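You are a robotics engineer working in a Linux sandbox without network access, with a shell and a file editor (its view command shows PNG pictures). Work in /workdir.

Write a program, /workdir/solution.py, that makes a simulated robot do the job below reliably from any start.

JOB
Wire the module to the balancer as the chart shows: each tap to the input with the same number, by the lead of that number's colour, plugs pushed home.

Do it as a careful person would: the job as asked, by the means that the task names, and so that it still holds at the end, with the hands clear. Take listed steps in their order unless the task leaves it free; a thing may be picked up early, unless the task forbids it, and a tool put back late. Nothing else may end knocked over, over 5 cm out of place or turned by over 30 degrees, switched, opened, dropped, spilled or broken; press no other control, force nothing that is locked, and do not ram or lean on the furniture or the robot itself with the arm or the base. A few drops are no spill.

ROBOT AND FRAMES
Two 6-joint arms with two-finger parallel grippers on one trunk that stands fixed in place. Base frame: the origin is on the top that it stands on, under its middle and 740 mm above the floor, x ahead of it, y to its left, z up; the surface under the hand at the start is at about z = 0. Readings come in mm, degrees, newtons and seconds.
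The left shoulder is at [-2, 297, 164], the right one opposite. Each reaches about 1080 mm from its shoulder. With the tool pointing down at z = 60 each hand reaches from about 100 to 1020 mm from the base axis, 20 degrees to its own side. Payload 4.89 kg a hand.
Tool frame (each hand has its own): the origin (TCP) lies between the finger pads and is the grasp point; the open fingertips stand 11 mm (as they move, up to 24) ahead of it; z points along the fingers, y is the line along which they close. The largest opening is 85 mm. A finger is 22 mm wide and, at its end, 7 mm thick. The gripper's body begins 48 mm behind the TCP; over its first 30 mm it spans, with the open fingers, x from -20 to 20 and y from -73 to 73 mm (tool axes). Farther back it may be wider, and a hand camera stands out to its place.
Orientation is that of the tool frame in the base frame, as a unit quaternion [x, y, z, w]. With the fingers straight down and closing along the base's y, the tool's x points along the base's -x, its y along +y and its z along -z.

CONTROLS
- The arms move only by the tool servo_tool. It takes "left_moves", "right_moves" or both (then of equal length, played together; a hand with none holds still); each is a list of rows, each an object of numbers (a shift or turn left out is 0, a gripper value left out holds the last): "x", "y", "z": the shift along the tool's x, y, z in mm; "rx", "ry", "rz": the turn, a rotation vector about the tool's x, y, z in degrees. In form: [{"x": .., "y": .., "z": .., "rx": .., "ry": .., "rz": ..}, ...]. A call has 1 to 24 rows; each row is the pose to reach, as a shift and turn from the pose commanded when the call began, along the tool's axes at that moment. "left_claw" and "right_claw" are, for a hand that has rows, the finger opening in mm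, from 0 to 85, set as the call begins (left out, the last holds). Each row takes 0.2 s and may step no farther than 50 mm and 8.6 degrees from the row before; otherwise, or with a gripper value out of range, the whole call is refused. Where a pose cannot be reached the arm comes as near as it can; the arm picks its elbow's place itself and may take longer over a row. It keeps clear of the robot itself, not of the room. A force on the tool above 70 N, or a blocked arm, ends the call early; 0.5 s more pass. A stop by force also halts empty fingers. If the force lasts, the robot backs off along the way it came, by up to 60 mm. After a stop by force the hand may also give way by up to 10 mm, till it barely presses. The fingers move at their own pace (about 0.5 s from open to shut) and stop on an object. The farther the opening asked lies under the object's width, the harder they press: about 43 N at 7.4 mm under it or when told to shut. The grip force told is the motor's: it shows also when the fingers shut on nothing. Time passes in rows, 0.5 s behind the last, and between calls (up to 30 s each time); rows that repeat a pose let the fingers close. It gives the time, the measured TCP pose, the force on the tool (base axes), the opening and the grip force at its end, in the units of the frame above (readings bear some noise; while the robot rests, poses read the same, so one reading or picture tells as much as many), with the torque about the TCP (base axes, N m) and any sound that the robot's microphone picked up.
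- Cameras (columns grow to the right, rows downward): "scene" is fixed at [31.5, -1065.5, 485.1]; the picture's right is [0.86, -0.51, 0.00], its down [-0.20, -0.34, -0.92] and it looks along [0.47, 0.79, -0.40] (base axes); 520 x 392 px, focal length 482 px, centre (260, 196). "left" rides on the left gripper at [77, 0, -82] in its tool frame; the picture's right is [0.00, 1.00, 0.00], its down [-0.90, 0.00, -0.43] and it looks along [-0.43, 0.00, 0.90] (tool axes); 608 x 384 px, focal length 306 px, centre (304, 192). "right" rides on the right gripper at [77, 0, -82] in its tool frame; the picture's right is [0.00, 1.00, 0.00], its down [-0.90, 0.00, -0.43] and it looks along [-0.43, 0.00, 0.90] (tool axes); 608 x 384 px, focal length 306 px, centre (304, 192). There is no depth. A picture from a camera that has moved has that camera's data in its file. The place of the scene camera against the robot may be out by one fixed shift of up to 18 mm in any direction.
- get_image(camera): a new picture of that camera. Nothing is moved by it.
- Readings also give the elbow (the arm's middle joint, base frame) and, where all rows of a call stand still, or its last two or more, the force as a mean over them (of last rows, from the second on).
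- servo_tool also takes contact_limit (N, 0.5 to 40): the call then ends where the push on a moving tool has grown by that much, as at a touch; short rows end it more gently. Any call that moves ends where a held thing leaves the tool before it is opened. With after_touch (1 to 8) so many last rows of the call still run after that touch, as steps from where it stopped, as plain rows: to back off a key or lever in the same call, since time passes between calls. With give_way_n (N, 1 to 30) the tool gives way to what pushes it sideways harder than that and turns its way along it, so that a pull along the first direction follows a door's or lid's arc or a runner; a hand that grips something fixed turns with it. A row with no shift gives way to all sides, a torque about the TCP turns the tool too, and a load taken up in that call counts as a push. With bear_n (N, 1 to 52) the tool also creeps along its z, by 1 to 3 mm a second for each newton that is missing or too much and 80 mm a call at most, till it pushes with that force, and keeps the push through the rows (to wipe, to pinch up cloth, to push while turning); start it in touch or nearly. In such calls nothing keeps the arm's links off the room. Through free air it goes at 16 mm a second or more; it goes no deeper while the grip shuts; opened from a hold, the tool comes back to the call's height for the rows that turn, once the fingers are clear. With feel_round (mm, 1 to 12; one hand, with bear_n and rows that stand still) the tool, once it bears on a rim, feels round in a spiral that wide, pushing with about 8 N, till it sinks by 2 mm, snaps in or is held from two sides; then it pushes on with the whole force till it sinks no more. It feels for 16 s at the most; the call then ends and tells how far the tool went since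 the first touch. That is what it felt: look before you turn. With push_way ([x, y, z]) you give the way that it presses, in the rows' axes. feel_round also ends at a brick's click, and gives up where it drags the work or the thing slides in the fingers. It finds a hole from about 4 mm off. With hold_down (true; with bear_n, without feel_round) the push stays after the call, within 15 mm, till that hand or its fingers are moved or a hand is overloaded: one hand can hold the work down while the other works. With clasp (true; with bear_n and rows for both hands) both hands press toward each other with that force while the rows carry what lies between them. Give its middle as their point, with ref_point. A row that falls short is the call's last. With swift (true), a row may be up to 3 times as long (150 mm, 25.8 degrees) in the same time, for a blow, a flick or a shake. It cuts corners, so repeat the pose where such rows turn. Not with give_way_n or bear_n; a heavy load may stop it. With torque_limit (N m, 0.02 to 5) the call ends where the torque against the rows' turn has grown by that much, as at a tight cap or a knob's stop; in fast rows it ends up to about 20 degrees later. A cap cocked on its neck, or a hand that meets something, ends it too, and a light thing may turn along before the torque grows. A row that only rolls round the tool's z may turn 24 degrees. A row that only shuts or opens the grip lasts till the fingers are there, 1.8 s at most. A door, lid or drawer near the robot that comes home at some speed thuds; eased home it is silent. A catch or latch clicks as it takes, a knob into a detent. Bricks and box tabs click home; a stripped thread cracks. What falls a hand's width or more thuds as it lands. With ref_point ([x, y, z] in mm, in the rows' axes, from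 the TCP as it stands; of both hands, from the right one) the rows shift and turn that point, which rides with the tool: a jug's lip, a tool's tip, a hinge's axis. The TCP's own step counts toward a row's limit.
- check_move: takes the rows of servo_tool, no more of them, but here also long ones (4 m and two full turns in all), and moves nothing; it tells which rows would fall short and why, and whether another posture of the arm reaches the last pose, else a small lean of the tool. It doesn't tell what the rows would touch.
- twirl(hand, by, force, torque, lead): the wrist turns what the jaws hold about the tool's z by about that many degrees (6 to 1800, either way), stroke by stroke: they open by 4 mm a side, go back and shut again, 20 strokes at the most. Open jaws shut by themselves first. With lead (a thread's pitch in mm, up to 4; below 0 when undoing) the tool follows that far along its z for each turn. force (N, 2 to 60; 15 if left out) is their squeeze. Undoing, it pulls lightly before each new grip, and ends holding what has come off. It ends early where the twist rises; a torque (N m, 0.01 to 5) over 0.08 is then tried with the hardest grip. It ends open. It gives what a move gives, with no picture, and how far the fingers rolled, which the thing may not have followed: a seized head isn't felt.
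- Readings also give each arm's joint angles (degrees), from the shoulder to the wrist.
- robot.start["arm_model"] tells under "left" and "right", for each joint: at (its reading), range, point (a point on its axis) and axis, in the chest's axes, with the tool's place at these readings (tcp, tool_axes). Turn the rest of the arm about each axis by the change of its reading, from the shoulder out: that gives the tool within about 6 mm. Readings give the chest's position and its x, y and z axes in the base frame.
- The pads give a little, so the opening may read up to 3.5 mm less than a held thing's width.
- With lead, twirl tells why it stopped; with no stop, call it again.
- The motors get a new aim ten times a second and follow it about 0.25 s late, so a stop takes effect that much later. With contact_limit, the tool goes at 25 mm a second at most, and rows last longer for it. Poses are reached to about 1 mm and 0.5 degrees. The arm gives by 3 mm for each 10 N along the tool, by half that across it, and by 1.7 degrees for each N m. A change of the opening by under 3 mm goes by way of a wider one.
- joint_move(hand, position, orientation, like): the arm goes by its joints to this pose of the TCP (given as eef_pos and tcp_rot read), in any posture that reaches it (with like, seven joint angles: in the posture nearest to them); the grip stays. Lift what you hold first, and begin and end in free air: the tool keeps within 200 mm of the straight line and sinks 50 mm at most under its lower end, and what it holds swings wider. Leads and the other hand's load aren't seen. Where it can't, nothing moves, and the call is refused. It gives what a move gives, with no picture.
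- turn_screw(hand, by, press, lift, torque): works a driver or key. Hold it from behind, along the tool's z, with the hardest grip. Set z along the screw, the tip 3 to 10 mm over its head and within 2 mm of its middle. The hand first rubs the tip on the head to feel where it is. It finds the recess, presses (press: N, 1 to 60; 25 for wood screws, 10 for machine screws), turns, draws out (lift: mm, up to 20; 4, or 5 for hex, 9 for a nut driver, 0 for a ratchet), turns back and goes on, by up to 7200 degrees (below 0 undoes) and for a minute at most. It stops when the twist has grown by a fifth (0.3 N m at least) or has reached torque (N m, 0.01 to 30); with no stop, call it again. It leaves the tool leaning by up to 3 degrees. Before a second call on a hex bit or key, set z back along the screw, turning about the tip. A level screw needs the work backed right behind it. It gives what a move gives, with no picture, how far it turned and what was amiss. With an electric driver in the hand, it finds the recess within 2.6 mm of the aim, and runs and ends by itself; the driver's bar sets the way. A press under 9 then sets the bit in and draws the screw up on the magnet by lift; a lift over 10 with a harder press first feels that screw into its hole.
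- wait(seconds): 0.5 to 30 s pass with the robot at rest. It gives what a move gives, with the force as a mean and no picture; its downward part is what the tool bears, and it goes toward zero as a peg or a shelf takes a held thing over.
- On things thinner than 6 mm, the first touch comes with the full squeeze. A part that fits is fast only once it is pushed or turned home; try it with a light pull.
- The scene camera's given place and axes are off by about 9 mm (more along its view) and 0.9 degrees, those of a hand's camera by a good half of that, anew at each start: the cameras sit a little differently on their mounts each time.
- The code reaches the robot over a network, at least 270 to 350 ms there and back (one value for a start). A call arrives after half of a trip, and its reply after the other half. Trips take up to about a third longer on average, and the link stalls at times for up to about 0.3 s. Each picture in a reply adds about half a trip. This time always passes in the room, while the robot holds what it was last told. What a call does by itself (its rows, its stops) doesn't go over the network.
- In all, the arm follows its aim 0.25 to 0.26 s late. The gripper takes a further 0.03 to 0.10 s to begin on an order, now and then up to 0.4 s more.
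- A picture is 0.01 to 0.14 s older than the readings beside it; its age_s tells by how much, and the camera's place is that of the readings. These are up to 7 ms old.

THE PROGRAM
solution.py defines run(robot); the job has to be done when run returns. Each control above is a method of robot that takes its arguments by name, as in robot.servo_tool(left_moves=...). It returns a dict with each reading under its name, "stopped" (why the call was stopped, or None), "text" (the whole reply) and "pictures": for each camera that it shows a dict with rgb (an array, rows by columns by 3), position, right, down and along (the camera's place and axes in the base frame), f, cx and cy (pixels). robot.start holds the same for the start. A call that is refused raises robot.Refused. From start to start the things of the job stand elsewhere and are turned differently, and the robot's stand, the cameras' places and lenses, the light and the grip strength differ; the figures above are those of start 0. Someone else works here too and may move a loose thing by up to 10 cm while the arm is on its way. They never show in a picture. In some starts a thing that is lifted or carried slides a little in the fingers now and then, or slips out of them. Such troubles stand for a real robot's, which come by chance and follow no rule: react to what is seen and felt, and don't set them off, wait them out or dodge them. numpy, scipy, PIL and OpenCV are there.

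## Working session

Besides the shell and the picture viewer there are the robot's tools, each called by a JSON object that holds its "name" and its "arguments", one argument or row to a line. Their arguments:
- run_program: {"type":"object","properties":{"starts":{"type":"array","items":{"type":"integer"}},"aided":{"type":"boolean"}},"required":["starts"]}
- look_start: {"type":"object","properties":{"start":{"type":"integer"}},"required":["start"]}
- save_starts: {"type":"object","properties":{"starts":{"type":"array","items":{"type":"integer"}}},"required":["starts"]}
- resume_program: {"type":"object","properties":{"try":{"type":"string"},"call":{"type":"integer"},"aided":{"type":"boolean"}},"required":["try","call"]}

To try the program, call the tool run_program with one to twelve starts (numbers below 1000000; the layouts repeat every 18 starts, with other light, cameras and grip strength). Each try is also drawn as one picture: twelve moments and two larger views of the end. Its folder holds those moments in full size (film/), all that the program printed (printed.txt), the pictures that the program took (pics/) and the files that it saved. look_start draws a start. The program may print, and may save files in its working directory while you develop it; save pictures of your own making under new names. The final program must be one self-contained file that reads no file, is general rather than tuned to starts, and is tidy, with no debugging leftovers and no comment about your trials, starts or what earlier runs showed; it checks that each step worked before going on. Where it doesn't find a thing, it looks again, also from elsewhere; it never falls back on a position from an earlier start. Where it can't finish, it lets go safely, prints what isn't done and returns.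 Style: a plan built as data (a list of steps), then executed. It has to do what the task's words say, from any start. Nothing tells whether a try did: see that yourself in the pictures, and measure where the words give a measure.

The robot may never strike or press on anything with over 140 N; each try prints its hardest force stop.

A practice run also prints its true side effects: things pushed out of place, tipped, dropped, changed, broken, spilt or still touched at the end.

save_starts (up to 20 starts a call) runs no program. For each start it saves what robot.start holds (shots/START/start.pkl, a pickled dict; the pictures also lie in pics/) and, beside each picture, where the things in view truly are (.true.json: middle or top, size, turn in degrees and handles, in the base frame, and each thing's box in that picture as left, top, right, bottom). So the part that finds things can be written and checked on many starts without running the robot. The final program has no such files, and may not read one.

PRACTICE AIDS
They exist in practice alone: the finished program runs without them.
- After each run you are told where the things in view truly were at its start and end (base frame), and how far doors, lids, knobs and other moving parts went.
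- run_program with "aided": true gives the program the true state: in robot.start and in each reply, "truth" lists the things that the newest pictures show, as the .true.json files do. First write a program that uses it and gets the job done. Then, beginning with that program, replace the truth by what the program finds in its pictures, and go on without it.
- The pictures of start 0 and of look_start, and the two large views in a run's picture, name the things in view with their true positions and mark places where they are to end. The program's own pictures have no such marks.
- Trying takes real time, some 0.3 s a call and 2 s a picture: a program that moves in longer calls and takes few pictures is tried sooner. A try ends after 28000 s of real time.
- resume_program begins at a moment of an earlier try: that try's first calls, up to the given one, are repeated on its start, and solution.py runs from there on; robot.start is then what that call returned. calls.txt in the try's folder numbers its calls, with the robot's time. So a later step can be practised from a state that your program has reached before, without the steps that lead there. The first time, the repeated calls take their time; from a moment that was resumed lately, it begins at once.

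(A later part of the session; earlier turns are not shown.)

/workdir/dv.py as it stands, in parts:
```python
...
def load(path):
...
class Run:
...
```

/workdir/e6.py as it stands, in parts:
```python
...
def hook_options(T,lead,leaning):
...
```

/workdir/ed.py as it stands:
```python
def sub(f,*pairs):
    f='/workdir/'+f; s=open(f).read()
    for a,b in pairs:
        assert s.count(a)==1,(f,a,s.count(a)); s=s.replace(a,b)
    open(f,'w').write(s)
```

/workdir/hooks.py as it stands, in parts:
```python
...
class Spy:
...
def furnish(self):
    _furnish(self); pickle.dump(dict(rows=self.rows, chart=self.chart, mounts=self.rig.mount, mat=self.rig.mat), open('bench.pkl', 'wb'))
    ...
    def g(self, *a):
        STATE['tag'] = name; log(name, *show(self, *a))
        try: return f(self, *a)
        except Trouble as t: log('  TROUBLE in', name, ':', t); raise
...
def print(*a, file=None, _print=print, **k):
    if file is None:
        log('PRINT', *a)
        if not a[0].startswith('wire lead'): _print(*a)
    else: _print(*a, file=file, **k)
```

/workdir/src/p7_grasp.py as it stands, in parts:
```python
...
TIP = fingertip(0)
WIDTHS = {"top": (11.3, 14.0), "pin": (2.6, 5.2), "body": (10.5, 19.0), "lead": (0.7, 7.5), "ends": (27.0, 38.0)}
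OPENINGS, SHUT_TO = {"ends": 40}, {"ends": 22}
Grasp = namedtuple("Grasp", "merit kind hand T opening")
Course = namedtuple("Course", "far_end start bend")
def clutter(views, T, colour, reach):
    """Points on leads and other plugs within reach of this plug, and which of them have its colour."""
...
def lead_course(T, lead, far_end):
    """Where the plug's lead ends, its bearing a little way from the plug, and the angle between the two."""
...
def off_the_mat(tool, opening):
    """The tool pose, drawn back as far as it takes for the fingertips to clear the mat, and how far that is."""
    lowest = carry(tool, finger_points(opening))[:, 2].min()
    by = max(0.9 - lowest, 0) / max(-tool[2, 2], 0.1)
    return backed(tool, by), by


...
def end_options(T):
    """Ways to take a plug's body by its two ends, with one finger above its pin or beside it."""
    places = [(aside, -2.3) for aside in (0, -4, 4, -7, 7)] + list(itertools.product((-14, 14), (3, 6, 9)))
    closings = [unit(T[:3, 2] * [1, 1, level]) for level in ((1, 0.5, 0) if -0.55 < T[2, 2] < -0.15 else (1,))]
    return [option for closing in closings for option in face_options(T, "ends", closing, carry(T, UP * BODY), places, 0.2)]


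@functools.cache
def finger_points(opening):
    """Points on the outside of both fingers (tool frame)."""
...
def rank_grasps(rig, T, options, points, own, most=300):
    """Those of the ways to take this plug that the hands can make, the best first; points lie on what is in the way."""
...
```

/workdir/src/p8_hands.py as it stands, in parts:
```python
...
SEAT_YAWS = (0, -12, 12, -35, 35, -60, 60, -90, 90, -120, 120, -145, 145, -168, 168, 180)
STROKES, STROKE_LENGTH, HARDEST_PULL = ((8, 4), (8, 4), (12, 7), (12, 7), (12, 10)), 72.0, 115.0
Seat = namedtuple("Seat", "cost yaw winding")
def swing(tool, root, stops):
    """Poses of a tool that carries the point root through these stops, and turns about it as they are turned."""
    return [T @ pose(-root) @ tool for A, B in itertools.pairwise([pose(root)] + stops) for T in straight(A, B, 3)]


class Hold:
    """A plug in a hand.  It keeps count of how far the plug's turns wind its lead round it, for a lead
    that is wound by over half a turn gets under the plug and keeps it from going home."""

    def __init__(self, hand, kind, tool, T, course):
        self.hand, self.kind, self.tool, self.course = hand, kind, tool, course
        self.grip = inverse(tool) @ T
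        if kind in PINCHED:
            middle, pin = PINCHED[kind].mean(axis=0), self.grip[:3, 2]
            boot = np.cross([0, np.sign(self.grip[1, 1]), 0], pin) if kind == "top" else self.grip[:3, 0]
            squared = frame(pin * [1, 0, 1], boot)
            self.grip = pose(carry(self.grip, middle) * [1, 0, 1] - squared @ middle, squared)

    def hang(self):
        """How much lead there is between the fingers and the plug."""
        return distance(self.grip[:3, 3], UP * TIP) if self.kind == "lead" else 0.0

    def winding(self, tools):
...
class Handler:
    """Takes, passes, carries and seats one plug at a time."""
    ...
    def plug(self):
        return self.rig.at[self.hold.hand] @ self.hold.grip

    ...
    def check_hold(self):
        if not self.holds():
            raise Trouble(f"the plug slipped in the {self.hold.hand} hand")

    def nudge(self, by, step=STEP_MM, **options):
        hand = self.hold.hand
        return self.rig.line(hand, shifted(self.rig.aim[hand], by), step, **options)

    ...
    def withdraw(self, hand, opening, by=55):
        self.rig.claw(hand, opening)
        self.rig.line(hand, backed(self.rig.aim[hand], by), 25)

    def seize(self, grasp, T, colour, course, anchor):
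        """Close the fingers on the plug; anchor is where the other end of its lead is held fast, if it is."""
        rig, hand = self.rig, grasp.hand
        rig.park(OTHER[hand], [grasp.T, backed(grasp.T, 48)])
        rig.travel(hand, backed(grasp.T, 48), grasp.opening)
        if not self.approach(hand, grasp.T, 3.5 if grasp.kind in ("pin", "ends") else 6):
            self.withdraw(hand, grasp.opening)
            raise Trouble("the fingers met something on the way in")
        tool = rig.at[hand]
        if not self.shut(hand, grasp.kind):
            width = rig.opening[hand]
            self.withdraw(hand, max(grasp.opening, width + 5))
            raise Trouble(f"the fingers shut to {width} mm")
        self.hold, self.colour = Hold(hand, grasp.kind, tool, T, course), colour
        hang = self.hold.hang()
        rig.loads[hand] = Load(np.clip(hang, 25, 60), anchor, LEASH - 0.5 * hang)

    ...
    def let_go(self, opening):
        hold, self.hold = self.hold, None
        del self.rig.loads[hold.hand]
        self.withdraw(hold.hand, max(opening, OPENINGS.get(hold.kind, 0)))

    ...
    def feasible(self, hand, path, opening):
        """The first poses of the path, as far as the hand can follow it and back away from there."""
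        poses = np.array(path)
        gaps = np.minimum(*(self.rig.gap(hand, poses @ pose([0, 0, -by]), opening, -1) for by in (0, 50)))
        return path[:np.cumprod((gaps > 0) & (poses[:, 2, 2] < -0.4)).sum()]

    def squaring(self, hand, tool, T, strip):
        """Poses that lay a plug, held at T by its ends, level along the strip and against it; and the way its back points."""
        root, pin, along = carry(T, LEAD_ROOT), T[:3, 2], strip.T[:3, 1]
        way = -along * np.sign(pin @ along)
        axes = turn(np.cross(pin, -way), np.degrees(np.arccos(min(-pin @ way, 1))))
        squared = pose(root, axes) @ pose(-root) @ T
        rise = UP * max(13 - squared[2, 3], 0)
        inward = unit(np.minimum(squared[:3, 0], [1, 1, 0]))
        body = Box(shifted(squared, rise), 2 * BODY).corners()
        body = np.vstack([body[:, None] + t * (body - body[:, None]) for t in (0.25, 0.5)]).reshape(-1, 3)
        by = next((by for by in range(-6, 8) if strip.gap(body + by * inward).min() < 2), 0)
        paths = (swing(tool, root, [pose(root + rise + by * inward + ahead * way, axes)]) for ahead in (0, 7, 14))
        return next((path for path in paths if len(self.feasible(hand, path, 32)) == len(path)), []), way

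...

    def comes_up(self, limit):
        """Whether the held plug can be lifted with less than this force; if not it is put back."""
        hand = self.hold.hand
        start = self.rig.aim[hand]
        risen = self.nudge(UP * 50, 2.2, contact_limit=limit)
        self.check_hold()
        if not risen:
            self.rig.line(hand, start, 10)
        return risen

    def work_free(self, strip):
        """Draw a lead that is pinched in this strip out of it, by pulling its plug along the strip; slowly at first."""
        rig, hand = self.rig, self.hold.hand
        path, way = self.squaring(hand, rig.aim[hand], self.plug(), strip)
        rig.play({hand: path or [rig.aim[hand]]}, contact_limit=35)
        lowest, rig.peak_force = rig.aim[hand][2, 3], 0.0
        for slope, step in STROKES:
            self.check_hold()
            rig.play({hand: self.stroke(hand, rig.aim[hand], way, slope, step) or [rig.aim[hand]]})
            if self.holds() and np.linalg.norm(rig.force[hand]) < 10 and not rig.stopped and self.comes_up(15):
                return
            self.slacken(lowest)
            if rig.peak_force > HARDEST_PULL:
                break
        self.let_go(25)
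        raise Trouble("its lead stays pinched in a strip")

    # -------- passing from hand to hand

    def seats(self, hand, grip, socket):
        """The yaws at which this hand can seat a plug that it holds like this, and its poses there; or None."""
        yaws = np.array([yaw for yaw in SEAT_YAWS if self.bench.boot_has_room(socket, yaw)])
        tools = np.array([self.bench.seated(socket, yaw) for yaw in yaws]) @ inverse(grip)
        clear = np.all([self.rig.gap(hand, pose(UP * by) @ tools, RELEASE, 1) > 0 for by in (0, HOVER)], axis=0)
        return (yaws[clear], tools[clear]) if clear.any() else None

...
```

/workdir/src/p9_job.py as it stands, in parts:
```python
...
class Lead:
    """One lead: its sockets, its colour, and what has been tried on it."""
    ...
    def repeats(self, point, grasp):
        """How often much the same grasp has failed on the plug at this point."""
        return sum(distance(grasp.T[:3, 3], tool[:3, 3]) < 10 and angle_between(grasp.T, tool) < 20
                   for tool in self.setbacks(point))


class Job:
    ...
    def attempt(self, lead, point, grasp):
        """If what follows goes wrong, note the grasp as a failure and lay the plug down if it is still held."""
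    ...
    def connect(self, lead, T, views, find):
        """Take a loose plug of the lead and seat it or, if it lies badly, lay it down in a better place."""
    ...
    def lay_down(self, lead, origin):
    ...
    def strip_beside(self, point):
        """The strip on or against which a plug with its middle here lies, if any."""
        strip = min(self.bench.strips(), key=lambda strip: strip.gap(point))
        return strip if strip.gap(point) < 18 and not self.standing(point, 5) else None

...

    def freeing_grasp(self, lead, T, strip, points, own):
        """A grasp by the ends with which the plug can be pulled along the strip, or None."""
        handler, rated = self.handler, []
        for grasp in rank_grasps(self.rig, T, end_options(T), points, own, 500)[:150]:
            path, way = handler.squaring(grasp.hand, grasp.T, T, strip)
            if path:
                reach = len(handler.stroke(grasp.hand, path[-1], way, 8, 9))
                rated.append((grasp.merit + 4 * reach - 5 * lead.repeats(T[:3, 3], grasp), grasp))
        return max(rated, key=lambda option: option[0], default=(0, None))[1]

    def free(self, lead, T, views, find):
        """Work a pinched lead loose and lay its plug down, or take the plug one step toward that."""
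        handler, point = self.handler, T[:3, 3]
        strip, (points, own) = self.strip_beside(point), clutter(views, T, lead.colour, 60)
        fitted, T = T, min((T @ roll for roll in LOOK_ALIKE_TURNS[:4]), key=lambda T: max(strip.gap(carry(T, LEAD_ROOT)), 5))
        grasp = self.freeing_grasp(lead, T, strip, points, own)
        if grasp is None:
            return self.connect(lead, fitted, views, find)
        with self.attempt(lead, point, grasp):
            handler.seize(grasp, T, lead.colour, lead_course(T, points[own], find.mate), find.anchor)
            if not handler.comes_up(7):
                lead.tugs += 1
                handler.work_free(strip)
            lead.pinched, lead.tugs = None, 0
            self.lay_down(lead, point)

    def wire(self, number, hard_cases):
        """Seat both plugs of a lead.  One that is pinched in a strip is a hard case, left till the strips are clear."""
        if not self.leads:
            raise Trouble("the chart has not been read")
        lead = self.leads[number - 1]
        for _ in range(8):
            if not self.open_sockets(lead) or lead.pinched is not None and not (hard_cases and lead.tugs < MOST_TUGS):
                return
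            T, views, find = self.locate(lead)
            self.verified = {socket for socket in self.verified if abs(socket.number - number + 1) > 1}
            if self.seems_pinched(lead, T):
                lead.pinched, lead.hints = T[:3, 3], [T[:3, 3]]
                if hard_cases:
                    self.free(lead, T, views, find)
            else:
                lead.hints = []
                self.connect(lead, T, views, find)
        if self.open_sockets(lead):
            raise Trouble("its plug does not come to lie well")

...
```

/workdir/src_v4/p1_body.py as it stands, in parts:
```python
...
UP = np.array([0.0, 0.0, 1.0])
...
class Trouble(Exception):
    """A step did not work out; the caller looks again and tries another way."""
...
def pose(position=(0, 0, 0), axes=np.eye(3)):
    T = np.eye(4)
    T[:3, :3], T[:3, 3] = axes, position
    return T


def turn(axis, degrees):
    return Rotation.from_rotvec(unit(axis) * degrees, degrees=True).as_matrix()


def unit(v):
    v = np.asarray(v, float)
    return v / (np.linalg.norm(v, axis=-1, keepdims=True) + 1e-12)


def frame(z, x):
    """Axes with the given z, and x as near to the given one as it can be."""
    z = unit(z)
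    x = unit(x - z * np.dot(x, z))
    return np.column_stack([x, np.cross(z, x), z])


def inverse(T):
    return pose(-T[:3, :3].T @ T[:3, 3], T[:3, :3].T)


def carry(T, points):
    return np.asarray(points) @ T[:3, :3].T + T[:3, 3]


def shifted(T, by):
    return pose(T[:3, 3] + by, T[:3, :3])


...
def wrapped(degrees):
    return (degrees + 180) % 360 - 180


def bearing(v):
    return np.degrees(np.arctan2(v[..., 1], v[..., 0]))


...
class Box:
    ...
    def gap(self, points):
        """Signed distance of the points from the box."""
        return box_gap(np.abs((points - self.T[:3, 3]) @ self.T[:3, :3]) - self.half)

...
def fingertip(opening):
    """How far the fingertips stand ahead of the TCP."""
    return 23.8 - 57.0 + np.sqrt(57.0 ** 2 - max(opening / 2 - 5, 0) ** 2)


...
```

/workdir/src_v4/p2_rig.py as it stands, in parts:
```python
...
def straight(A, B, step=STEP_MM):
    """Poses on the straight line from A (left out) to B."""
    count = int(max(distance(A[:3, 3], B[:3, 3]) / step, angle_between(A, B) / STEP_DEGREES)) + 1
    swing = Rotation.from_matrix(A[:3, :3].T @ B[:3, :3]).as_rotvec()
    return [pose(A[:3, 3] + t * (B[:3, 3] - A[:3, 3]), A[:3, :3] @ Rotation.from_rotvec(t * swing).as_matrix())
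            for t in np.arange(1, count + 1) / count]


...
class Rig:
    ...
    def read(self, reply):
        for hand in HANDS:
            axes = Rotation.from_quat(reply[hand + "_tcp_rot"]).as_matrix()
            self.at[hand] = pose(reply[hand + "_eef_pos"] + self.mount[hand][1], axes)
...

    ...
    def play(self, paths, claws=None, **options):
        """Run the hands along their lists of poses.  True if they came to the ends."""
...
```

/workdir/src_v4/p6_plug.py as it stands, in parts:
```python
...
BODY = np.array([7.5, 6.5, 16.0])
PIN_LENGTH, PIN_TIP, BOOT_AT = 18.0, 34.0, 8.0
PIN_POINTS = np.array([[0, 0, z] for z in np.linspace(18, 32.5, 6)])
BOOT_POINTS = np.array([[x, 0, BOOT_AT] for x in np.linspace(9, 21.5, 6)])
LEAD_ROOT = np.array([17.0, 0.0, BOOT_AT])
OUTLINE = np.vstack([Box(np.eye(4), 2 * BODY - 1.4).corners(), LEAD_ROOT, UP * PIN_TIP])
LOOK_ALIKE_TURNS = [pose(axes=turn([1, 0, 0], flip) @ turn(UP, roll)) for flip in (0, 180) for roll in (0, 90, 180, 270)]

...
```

View /workdir/v/a.png

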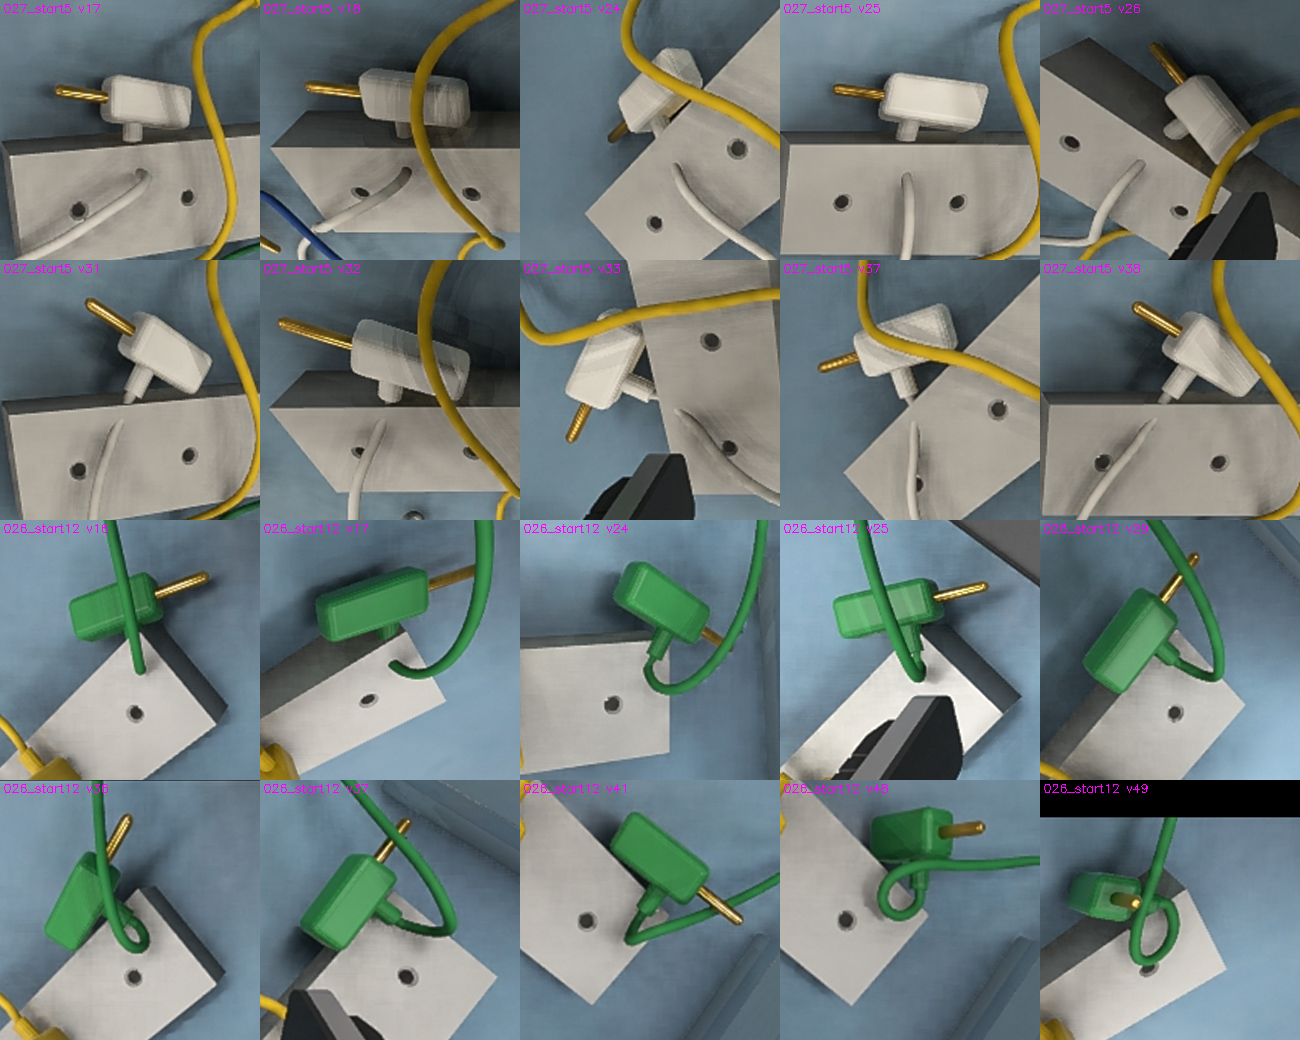

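```bash
cd /workdir; cp -r src src_v5
python3 - <<'E'
from ed import sub
import re
sub('src/p6_plug.py',("LEAD_ROOT = np.array([17.0, 0.0, BOOT_AT])\n","LEAD_ROOT = np.array([17.0, 0.0, BOOT_AT])\nBOOT_FOOT, BOOT_END = np.array([BODY[0], 0.0, BOOT_AT]), np.array([21.0, 0.0, BOOT_AT])\n"))
sub('src/p7_grasp.py',
('''WIDTHS = {"top": (11.3, 14.0), "pin": (2.6, 5.2), "body": (10.5, 19.0), "lead": (0.7, 7.5), "ends": (27.0, 38.0)}
OPENINGS, SHUT_TO = {"ends": 40}, {"ends": 22}''',
'''WIDTHS = {"top": (11.3, 14.0), "pin": (2.6, 5.2), "body": (10.5, 19.0), "lead": (0.7, 7.5),
          "ends": (27.0, 38.0), "hook": (11.5, 21.0)}
OPENINGS, SHUT_TO = {"ends": 40, "hook": 28}, {"ends": 22, "hook": 7}'''),
('''@functools.cache
def finger_points(opening):''','''def hook_options(T, strip):
    """Ways to get a fingertip in between a plug and the strip into which its boot points."""
    opening, foot, options = OPENINGS["hook"], carry(T, BOOT_FOOT), []
    face = carry(T, np.mgrid[1:2, -1:1:14j, -1:1:33j].reshape(3, -1).T * BODY) - foot
    for roll, yaw, lean, side in itertools.product((-30, -15, 0, 15, 30), (-12, 0, 12), (-20, 0, 20), (-1, 1)):
        closing = turn(UP, yaw) @ turn(T[:3, 2], roll) @ T[:3, 0]
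        z = turn(closing, lean) @ frame(closing, -UP)[:, 0]
        axes = frame(z, side * np.cross(closing, z))
        x, y, z = (face @ axes).T
        for aside, depth in itertools.product(range(-33, 34, 3), (3, 5, 8, 11)):
            tip = z[np.abs(x - aside) < 11].min(initial=99) + depth
            covered = (np.abs(x - aside) < 11) & (z < tip)
            if covered.sum() >= 14:
                pad = (side * y[covered]).max() + 0.9
                tool = pose(foot + axes @ [aside, side * (pad - opening / 2), tip - fingertip(opening)], axes)
                if strip.gap(carry(tool, finger_points(opening))).min() > 0.8:
                    cost = 0.25 * abs(aside) + 0.5 * max(5 - tip, 0) - 0.03 * min(covered.sum(), 100)
                    options.append(("hook", tool, opening, cost + 0.04 * (abs(roll) + abs(yaw))))
    return options


@functools.cache
def finger_points(opening):'''))
s=open('src/p8_hands.py').read()
a=s.index('    def squaring(self'); b=s.index('    def comes_up(self')
s=s[:a]+'''    def open_gap(self, strip):
        """Turn the held plug, whose lead is pinched in this strip, till its back stands off from the strip; leave it so."""
        hand, T = self.hold.hand, self.plug()
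        root, out = carry(T, BOOT_END), outward(strip, T)
        sense = -np.sign(np.cross(UP, T[:3, 2]) @ out)
        yaws = itertools.takewhile(lambda yaw: yaw == 0 or strip.gap(carry(
            pose(root, turn(UP, sense * yaw)) @ pose(-root) @ T, PIN_POINTS)).min() > 2, range(0, 36, 2))
        axes = turn(UP, sense * max(yaws))
        path = swing(self.rig.aim[hand], root, [pose(root + by * out, axes) for by in (8, 1)])
        self.rig.play({hand: self.feasible(hand, path, 32) or path[:1]}, contact_limit=25)
        place = self.plug()[:3, 3]
        self.let_go(25)
        return place

    def wedging(self, tool, T, strip):
        """Poses that work a fingertip, which is between a plug and this strip, on to behind the plug's boot."""
        opening, out, side = OPENINGS["hook"], outward(strip, T), np.sign(tool[:3, 1] @ T[:3, 0])
        closing = unit(np.clip(T[2, 0], 0.1, 0.3) * UP - out)
        z = frame(closing, -UP)[:, 0]
        axes = frame(z, side * np.cross(closing, z))
        goal = pose(carry(T, BOOT_FOOT) - axes @ [0, side * opening / 2, fingertip(opening) - HOOK_DEPTH], axes)
        goal, _ = off_the_mat(shifted(goal, 0.15 * axes[:, 0] * (axes[:, 0] @ (goal - tool)[:3, 3])), opening)
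        path, steps = straight(tool, goal, 2.5), np.arange(0, 20, 0.5)
        fingers = [carry(T, finger_points(opening)) + steps[:, None, None] * out for T in path + path[-1:]]
        shifts = [steps[np.argmax(strip.gap(points).min(axis=1) > 0.8)] for points in fingers]
        return [shifted(T, max(by) * out) for T, by in zip(path, itertools.pairwise(shifts))]

    def pulling(self, pinch, way, stretch):
        """The pose of a hand that, hooked behind a plug, pulls it this far this way from where its lead is pinched."""
        side, opening = np.sign(self.hold.grip[1, 0]), 2 * BODY[0]
        closing = turn(np.cross(UP, way), HOOK_ANGLE) @ -way
        z = frame(closing, -UP)[:, 0]
        axes = frame(z, side * np.cross(closing, z))
        return pose(pinch + stretch * way - axes @ [0, side * BOOT_END[0], fingertip(opening) - HOOK_DEPTH], axes)

    def stroke(self, pinch, out, yaw, slope, step):
        """Poses that swing the hooked plug round the pinch, and poses that pull it away from there."""
        hand = self.hold.hand
        now = wrapped(bearing(-np.sign(self.hold.grip[1, 0]) * self.rig.aim[hand][:3, 1]) - bearing(out))
        ways = [turn(UP, by) @ unit(out + UP * np.tan(np.radians(slope))) for by in np.linspace(now, yaw, 7)]
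        stops = [self.rig.aim[hand]]
        for way in ways:
            poses = [self.pulling(pinch, way, stretch) for stretch in range(8, 21, 2)]
            clear = self.rig.gap(hand, poses, 15, 0) > 0
            if not clear.any():
                return [], []
            stops.append(poses[clear.argmax()])
        pull = straight(stops[-1], shifted(stops[-1], STROKE_LENGTH * ways[-1]), step)
        return [T for A, B in itertools.pairwise(stops) for T in straight(A, B, 5)], self.feasible(hand, pull, 15)

'''+s[b:]
a=s.index('    def work_free(self'); b=s.index('    # -------- passing from hand')
s=s[:a]+'''    def work_free(self, strip, T):
        """Draw the lead of the hooked plug, which lay at T, out of this strip: by pulls to all sides, slow ones first."""
        rig, hand, pinch, out = self.rig, self.hold.hand, carry(T, BOOT_END), outward(strip, T)
        rig.peak_force = 0.0
        for yaw, slope, step in STROKES:
            swinging, pull = self.stroke(pinch, out, yaw, slope, step)
            if pull:
                rig.play({hand: swinging}, contact_limit=40)
                self.check_hold()
                rig.play({hand: straight(rig.aim[hand], pull[-1], step)})
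                self.check_hold()
                if np.linalg.norm(rig.force[hand]) < 10 and not rig.stopped and self.comes_up(15):
                    return
                pinch = carry(self.plug(), BOOT_END) + rig.force[hand] / LEAD_STIFFNESS
            if rig.peak_force > HARDEST_PULL:
                break
        self.nudge(0.7 * rig.force[hand] / LEAD_STIFFNESS, 5, contact_limit=40)
        self.let_go(25)
        raise Trouble("its lead stays pinched in a strip")

'''+s[b:]
open('src/p8_hands.py','w').write(s)
sub('src/p8_hands.py',
('STROKES, STROKE_LENGTH, HARDEST_PULL = ((8, 4), (8, 4), (12, 7), (12, 7), (12, 10)), 72.0, 115.0',
 '''STROKES = ((0, 40, 4), (80, 35, 4), (-80, 35, 4), (-45, 50, 4), (80, 35, 8), (-80, 35, 8), (0, 45, 8))
STROKE_LENGTH, HARDEST_PULL, LEAD_STIFFNESS, HOOK_DEPTH, HOOK_ANGLE = 55.0, 110.0, 2.6, 4.0, 17.0'''),
('''class Hold:''','''def outward(strip, T):
    """The level direction from the strip to a plug at its side."""
    place = carry(inverse(strip.T), T[:3, 3])[:2]
    axis = np.argmax(np.abs(place) - strip.half[:2])
    return strip.T[:3, axis] * np.sign(place[axis])


class Hold:'''),
('''            self.grip = pose(carry(self.grip, middle) * [1, 0, 1] - squared @ middle, squared)
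''','''            self.grip = pose(carry(self.grip, middle) * [1, 0, 1] - squared @ middle, squared)
        if kind == "hook":
            boot = np.array([0, np.sign(self.grip[1, 0]), 0])
            squared = frame(self.grip[:3, 2] * [1, 0, 1], boot)
            self.grip = pose(UP * (fingertip(2 * BODY[0]) - HOOK_DEPTH) - squared[:, 2] * BOOT_AT, squared)
'''),
('def seize(self, grasp, T, colour, course, anchor):','def seize(self, grasp, T, colour, course, anchor, strip=None):'),
('''3.5 if grasp.kind in ("pin", "ends") else 6):
            self.withdraw(hand, grasp.opening)
            raise Trouble("the fingers met something on the way in")
''','''{"pin": 3.5, "ends": 3.5, "hook": 2.5}.get(grasp.kind, 6)):
            self.withdraw(hand, grasp.opening)
            raise Trouble("the fingers met something on the way in")
        if grasp.kind == "hook":
            error = (rig.aim[hand] - rig.at[hand])[:3, 3]
            rig.play({hand: [shifted(tool, error) for tool in self.wedging(rig.at[hand], T, strip)]}, contact_limit=35)
'''))
s=open('src/p9_job.py').read()
a=s.index('    def freeing_grasp(self'); b=s.index('    def wire(self')
s=s[:a]+'''    def freeing_grasp(self, lead, T, strip, points, own):
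        """A grasp behind the plug with which it can be pulled, or else one by its ends to make room for that; or None."""
        handler, rated = self.handler, []
        for grasp in rank_grasps(self.rig, T, hook_options(T, strip), points, own, 60):
            rated.append((grasp.merit + 10 - 4 * lead.repeats(T[:3, 3], grasp), grasp))
        for grasp in rank_grasps(self.rig, T, end_options(T), points, own, 100):
            rated.append((min(grasp.merit, 0) - 5 * lead.repeats(T[:3, 3], grasp) + 0.1 * grasp.merit - 5, grasp))
        return max(rated, key=lambda option: option[0], default=(0, None))[1]

    def free(self, lead, T, views, find):
        """Work a pinched lead loose and lay its plug down, or take the plug one step toward that."""
        handler, point = self.handler, T[:3, 3]
        strip, (points, own) = self.strip_beside(point), clutter(views, T, lead.colour, 60)
        fitted, T = T, min((T @ roll for roll in LOOK_ALIKE_TURNS[:4]), key=lambda T: max(strip.gap(carry(T, LEAD_ROOT)), 5))
        grasp = self.freeing_grasp(lead, T, strip, points, own)
        if grasp is None:
            return self.connect(lead, fitted, views, find)
        with self.attempt(lead, point, grasp):
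            handler.seize(grasp, T, lead.colour, lead_course(T, points[own], find.mate), find.anchor, strip)
            if grasp.kind == "hook":
                lead.tugs += 1
                handler.work_free(strip, T)
            elif not handler.comes_up(7):
                lead.failures.append((point, grasp.T))
                lead.hints = [handler.open_gap(strip)]
                return
            lead.pinched, lead.tugs = None, 0
            self.lay_down(lead, point)

'''+s[b:]
open('src/p9_job.py','w').write(s)
E
cat lib.py; cat > t37.py <<'E'
from dv import *
import time,sys
S=pickle.load(open('snags.pkl','rb'))
seen=set()
for name,colour,T,points,own,rows,ns in S:
    r=Run(name); r.b.rows=rows; r.b.furnish(); rig=r.rig; t=time.time()
    job=Job.__new__(Job); job.rig,job.bench=rig,r.b; H=job.handler=Handler(rig,r.b)
    strip=job.strip_beside(T[:3,3]); T=min((T @ roll for roll in LOOK_ALIKE_TURNS[:4]), key=lambda T: max(strip.gap(carry(T, LEAD_ROOT)), 5)); g=job.freeing_grasp(Lead(0,colour),T,strip,points,own); L=inverse(strip.T)@T
    print(name[1:],colour,ns[0],np.round(L[:3,3]+[0,0,12]),end=' ')
    if g is None: print('none'); continue
    c=carry(inverse(g.T)@T,BOOT_FOOT); print(g.kind,g.hand[0],round(g.merit),'z',np.round(g.T[:3,2],1),'foot %.0f %.0f'%(c[0],fingertip(28)-c[2]),'room %.1f'%strip.gap(carry(g.T,finger_points(g.opening))).min(),end=' ')
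    if g.kind=='hook':
        W=H.wedging(g.T,T,strip); H.hold=Hold(g.hand,'hook',W[-1],T,None); rig.aim[g.hand]=rig.at[g.hand]=W[-1]
        print('n',len(W),'root moved',np.round(carry(H.plug(),BOOT_END)-carry(T,BOOT_END)),'strokes',[len(H.stroke(carry(T,BOOT_END),outward(strip,T),*s)[1]) for s in STROKES[:4]],end=' ')
    print('%.1fs'%(time.time()-t))
E
python3 build.py; python3 t37.py | sed 's/\. / /g; s/  */ /g; s/\.\]/]/g'
```

```text
import glob as _g
for _p in sorted(_g.glob('/workdir/src/p*.py')): exec(compile(open(_p).read(),_p,'exec'))
17_start1 green 14 [-34 6 15] hook r -8 z [ 0.3 -0 -1 ] foot -12 -11 room 2.9 n 8 root moved [-14 2 -2] strokes [14, 10, 14, 14] 1.6s
17_start37 green 14 [-35 6 15] hook r -9 z [ 0.2 0.4 -0.9] foot -3 -19 room 3.5 n 13 root moved [-14 4 -2] strokes [14, 9, 13, 14] 1.9s
17_start2 yellow 14 [-32 9 10] ends r 15 z [-0.4 -0.1 -0.9] foot -19 15 room 5.8 0.8s
17_start38 yellow 14 [-33 9 10] ends r 15 z [-0.4 -0.2 -0.9] foot -20 14 room 6.2 0.5s
17_start3 white 14 [-30 -47 10] ends r 1 z [-0.4 0.1 -0.9] foot 19 15 room 3.8 0.6s
17_start3 yellow 40 [-34 31 11] hook r -3 z [ 0.1 -0.4 -0.9] foot -18 2 room 1.9 n 4 root moved [-10 4 -2] strokes [14, 14, 0, 14] 0.9s
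17_start21 white 14 [-31 -47 10] ends r 1 z [-0.4 0.1 -0.9] foot 19 15 room 4.0 0.5s
17_start21 yellow 40 [-34 31 11] hook r -3 z [ 0.3 -0.4 -0.9] foot -15 2 room 1.7 n 4 root moved [-10 4 -2] strokes [14, 14, 0, 14] 1.0s
17_start5 white 15 [-32 -33 11] ends l -7 z [ 0.6 -0.2 -0.8] foot -11 -5 room 2.4 0.5s
17_start23 white 14 [-32 -33 11] ends l -6 z [ 0.6 -0.2 -0.8] foot -11 -5 room 2.7 0.6s
17_start9 blue 14 [ 30 -46 11] ends r 3 z [ 0.4 0.1 -0.9] foot 20 11 room 6.2 0.6s
17_start45 blue 14 [ 30 -46 12] ends r 3 z [ 0.4 0.1 -0.9] foot 20 11 room 6.4 0.6s
15_start8 black 155 [36 38 20] hook l -2 z [-0.4 -0 -0.9] foot -0 -5 room 2.5 n 3 root moved [14 -2 1] strokes [14, 14, 0, 14] 1.3s
15_start12 green 145 [-32 79 15] hook r -6 z [ 0.6 0 -0.8] foot -6 -7 room 2.4 n 5 root moved [-17 5 -2] strokes [14, 14, 0, 11] 1.1s
24_start2 yellow 21 [-33 9 12] ends r 14 z [-0.4 0 -0.9] foot -20 13 room 1.9 0.6s
24_start2 yellow 26 [-32 9 13] ends r 14 z [-0.2 0.2 -1 ] foot -21 9 room 5.2 0.8s
24_start2 yellow 46 [-32 8 15] ends r 13 z [-0.2 0.1 -1 ] foot -21 11 room 3.6 1.0s
24_start5 white 22 [-33 -31 12] ends r -15 z [-0.1 -0.3 -0.9] foot -21 5 room 5.9 0.7s
24_start5 white 52 [-33 -31 12] ends r -15 z [-0.1 -0.4 -0.9] foot -21 4 room 5.0 0.7s
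24_start5 white 84 [-33 -31 20] hook r -2 z [-0.3 -0.3 -0.9] foot -18 4 room 1.3 n 6 root moved [-7 5 3] strokes [9, 14, 0, 0] 1.2s
24_start9 blue 23 [ 32 -44 25] hook r -1 z [ 0 0 -1] foot 0 -6 room 2.9 n 6 root moved [15 0 4] strokes [14, 14, 14, 14] 1.4s
24_start9 blue 28 [ 18 -39 35] hook r 1 z [ 0.3 0.2 -0.9] foot -6 -1 room 3.3 n 9 root moved [-1 5 11] strokes [14, 14, 14, 14] 1.8s
24_start9 blue 33 [ 17 -39 35] hook r -4 z [ 0.4 0.4 -0.9] foot -9 -3 room 2.1 n 12 root moved [-3 5 12] strokes [14, 14, 14, 14] 0.9s
24_start3 white 21 [-27 -47 28] hook r -2 z [-0.2 0 -1 ] foot 0 -4 room 1.8 n 7 root moved [-11 -1 9] strokes [14, 9, 14, 14] 0.9s
24_start3 white 54 [-30 -42 33] hook r 4 z [ 0.1 -0 -1 ] foot -0 1 room 2.6 n 2 root moved [-11 2 5] strokes [14, 11, 14, 14] 2.8s
24_start3 yellow 74 [-34 32 12] hook r -1 z [ 0.1 -0.4 -0.9] foot -12 2 room 1.0 n 4 root moved [-10 3 -2] strokes [14, 14, 0, 14] 1.1s
24_start8 black 30 [37 38 21] hook l -3 z [-0.3 0 -0.9] foot 0 -7 room 3.2 n 4 root moved [12 -3 2] strokes [14, 14, 0, 14] 1.9s
24_start8 black 35 [28 35 40] hook l -1 z [-0.4 -0.6 -0.7] foot -12 5 room 5.7 n 14 root moved [-0 -6 10] strokes [14, 14, 0, 14] 3.0s
24_start1 green 45 [-36 1 18] hook r -5 z [ 0.2 0.3 -0.9] foot 0 -15 room 3.5 n 9 root moved [-12 2 -2] strokes [14, 9, 14, 14] 3.0s
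```

```bash
cd /workdir && ls && wc -l src/*.py
```

```text
ba0.py
ba1.py
build.py
calib0.pkl
cur
cv.py
cw.py
dv.py
e1.py
e10.py
e2.py
e3.py
e4.py
e5.py
e6.py
e7.py
e8.py
e9.py
ed.py
exp_base.py
fake.py
fits.pkl
hooks.py
hv.py
kin0.py
layouts.pkl
lg.py
lib.py
mont.py
pics
rect.py
runs
shots
snagposes.pkl
snags.pkl
solution.py
src
src_v1
src_v2
src_v3
src_v4
src_v5
start0
t1.py
t10.py
t11.py
t12.py
t13.py
t2.py
t20.py
t21.py
t22.py
t23.py
t24.py
t25.py
t26.py
t27.py
t28.py
t3.py
t30.py
t31.py
t32.py
t33.py
t34.py
t35.py
t36.py
t37.py
t4.py
t4b.py
t5.py
t6.py
t7.py
t8.py
t9.py
v
vs.py
   287 src/p1_body.py
   261 src/p2_rig.py
   174 src/p3_view.py
   107 src/p4_paint.py
   312 src/p5_bench.py
   182 src/p6_plug.py
   214 src/p7_grasp.py
   512 src/p8_hands.py
   323 src/p9_job.py
  2372 total
```

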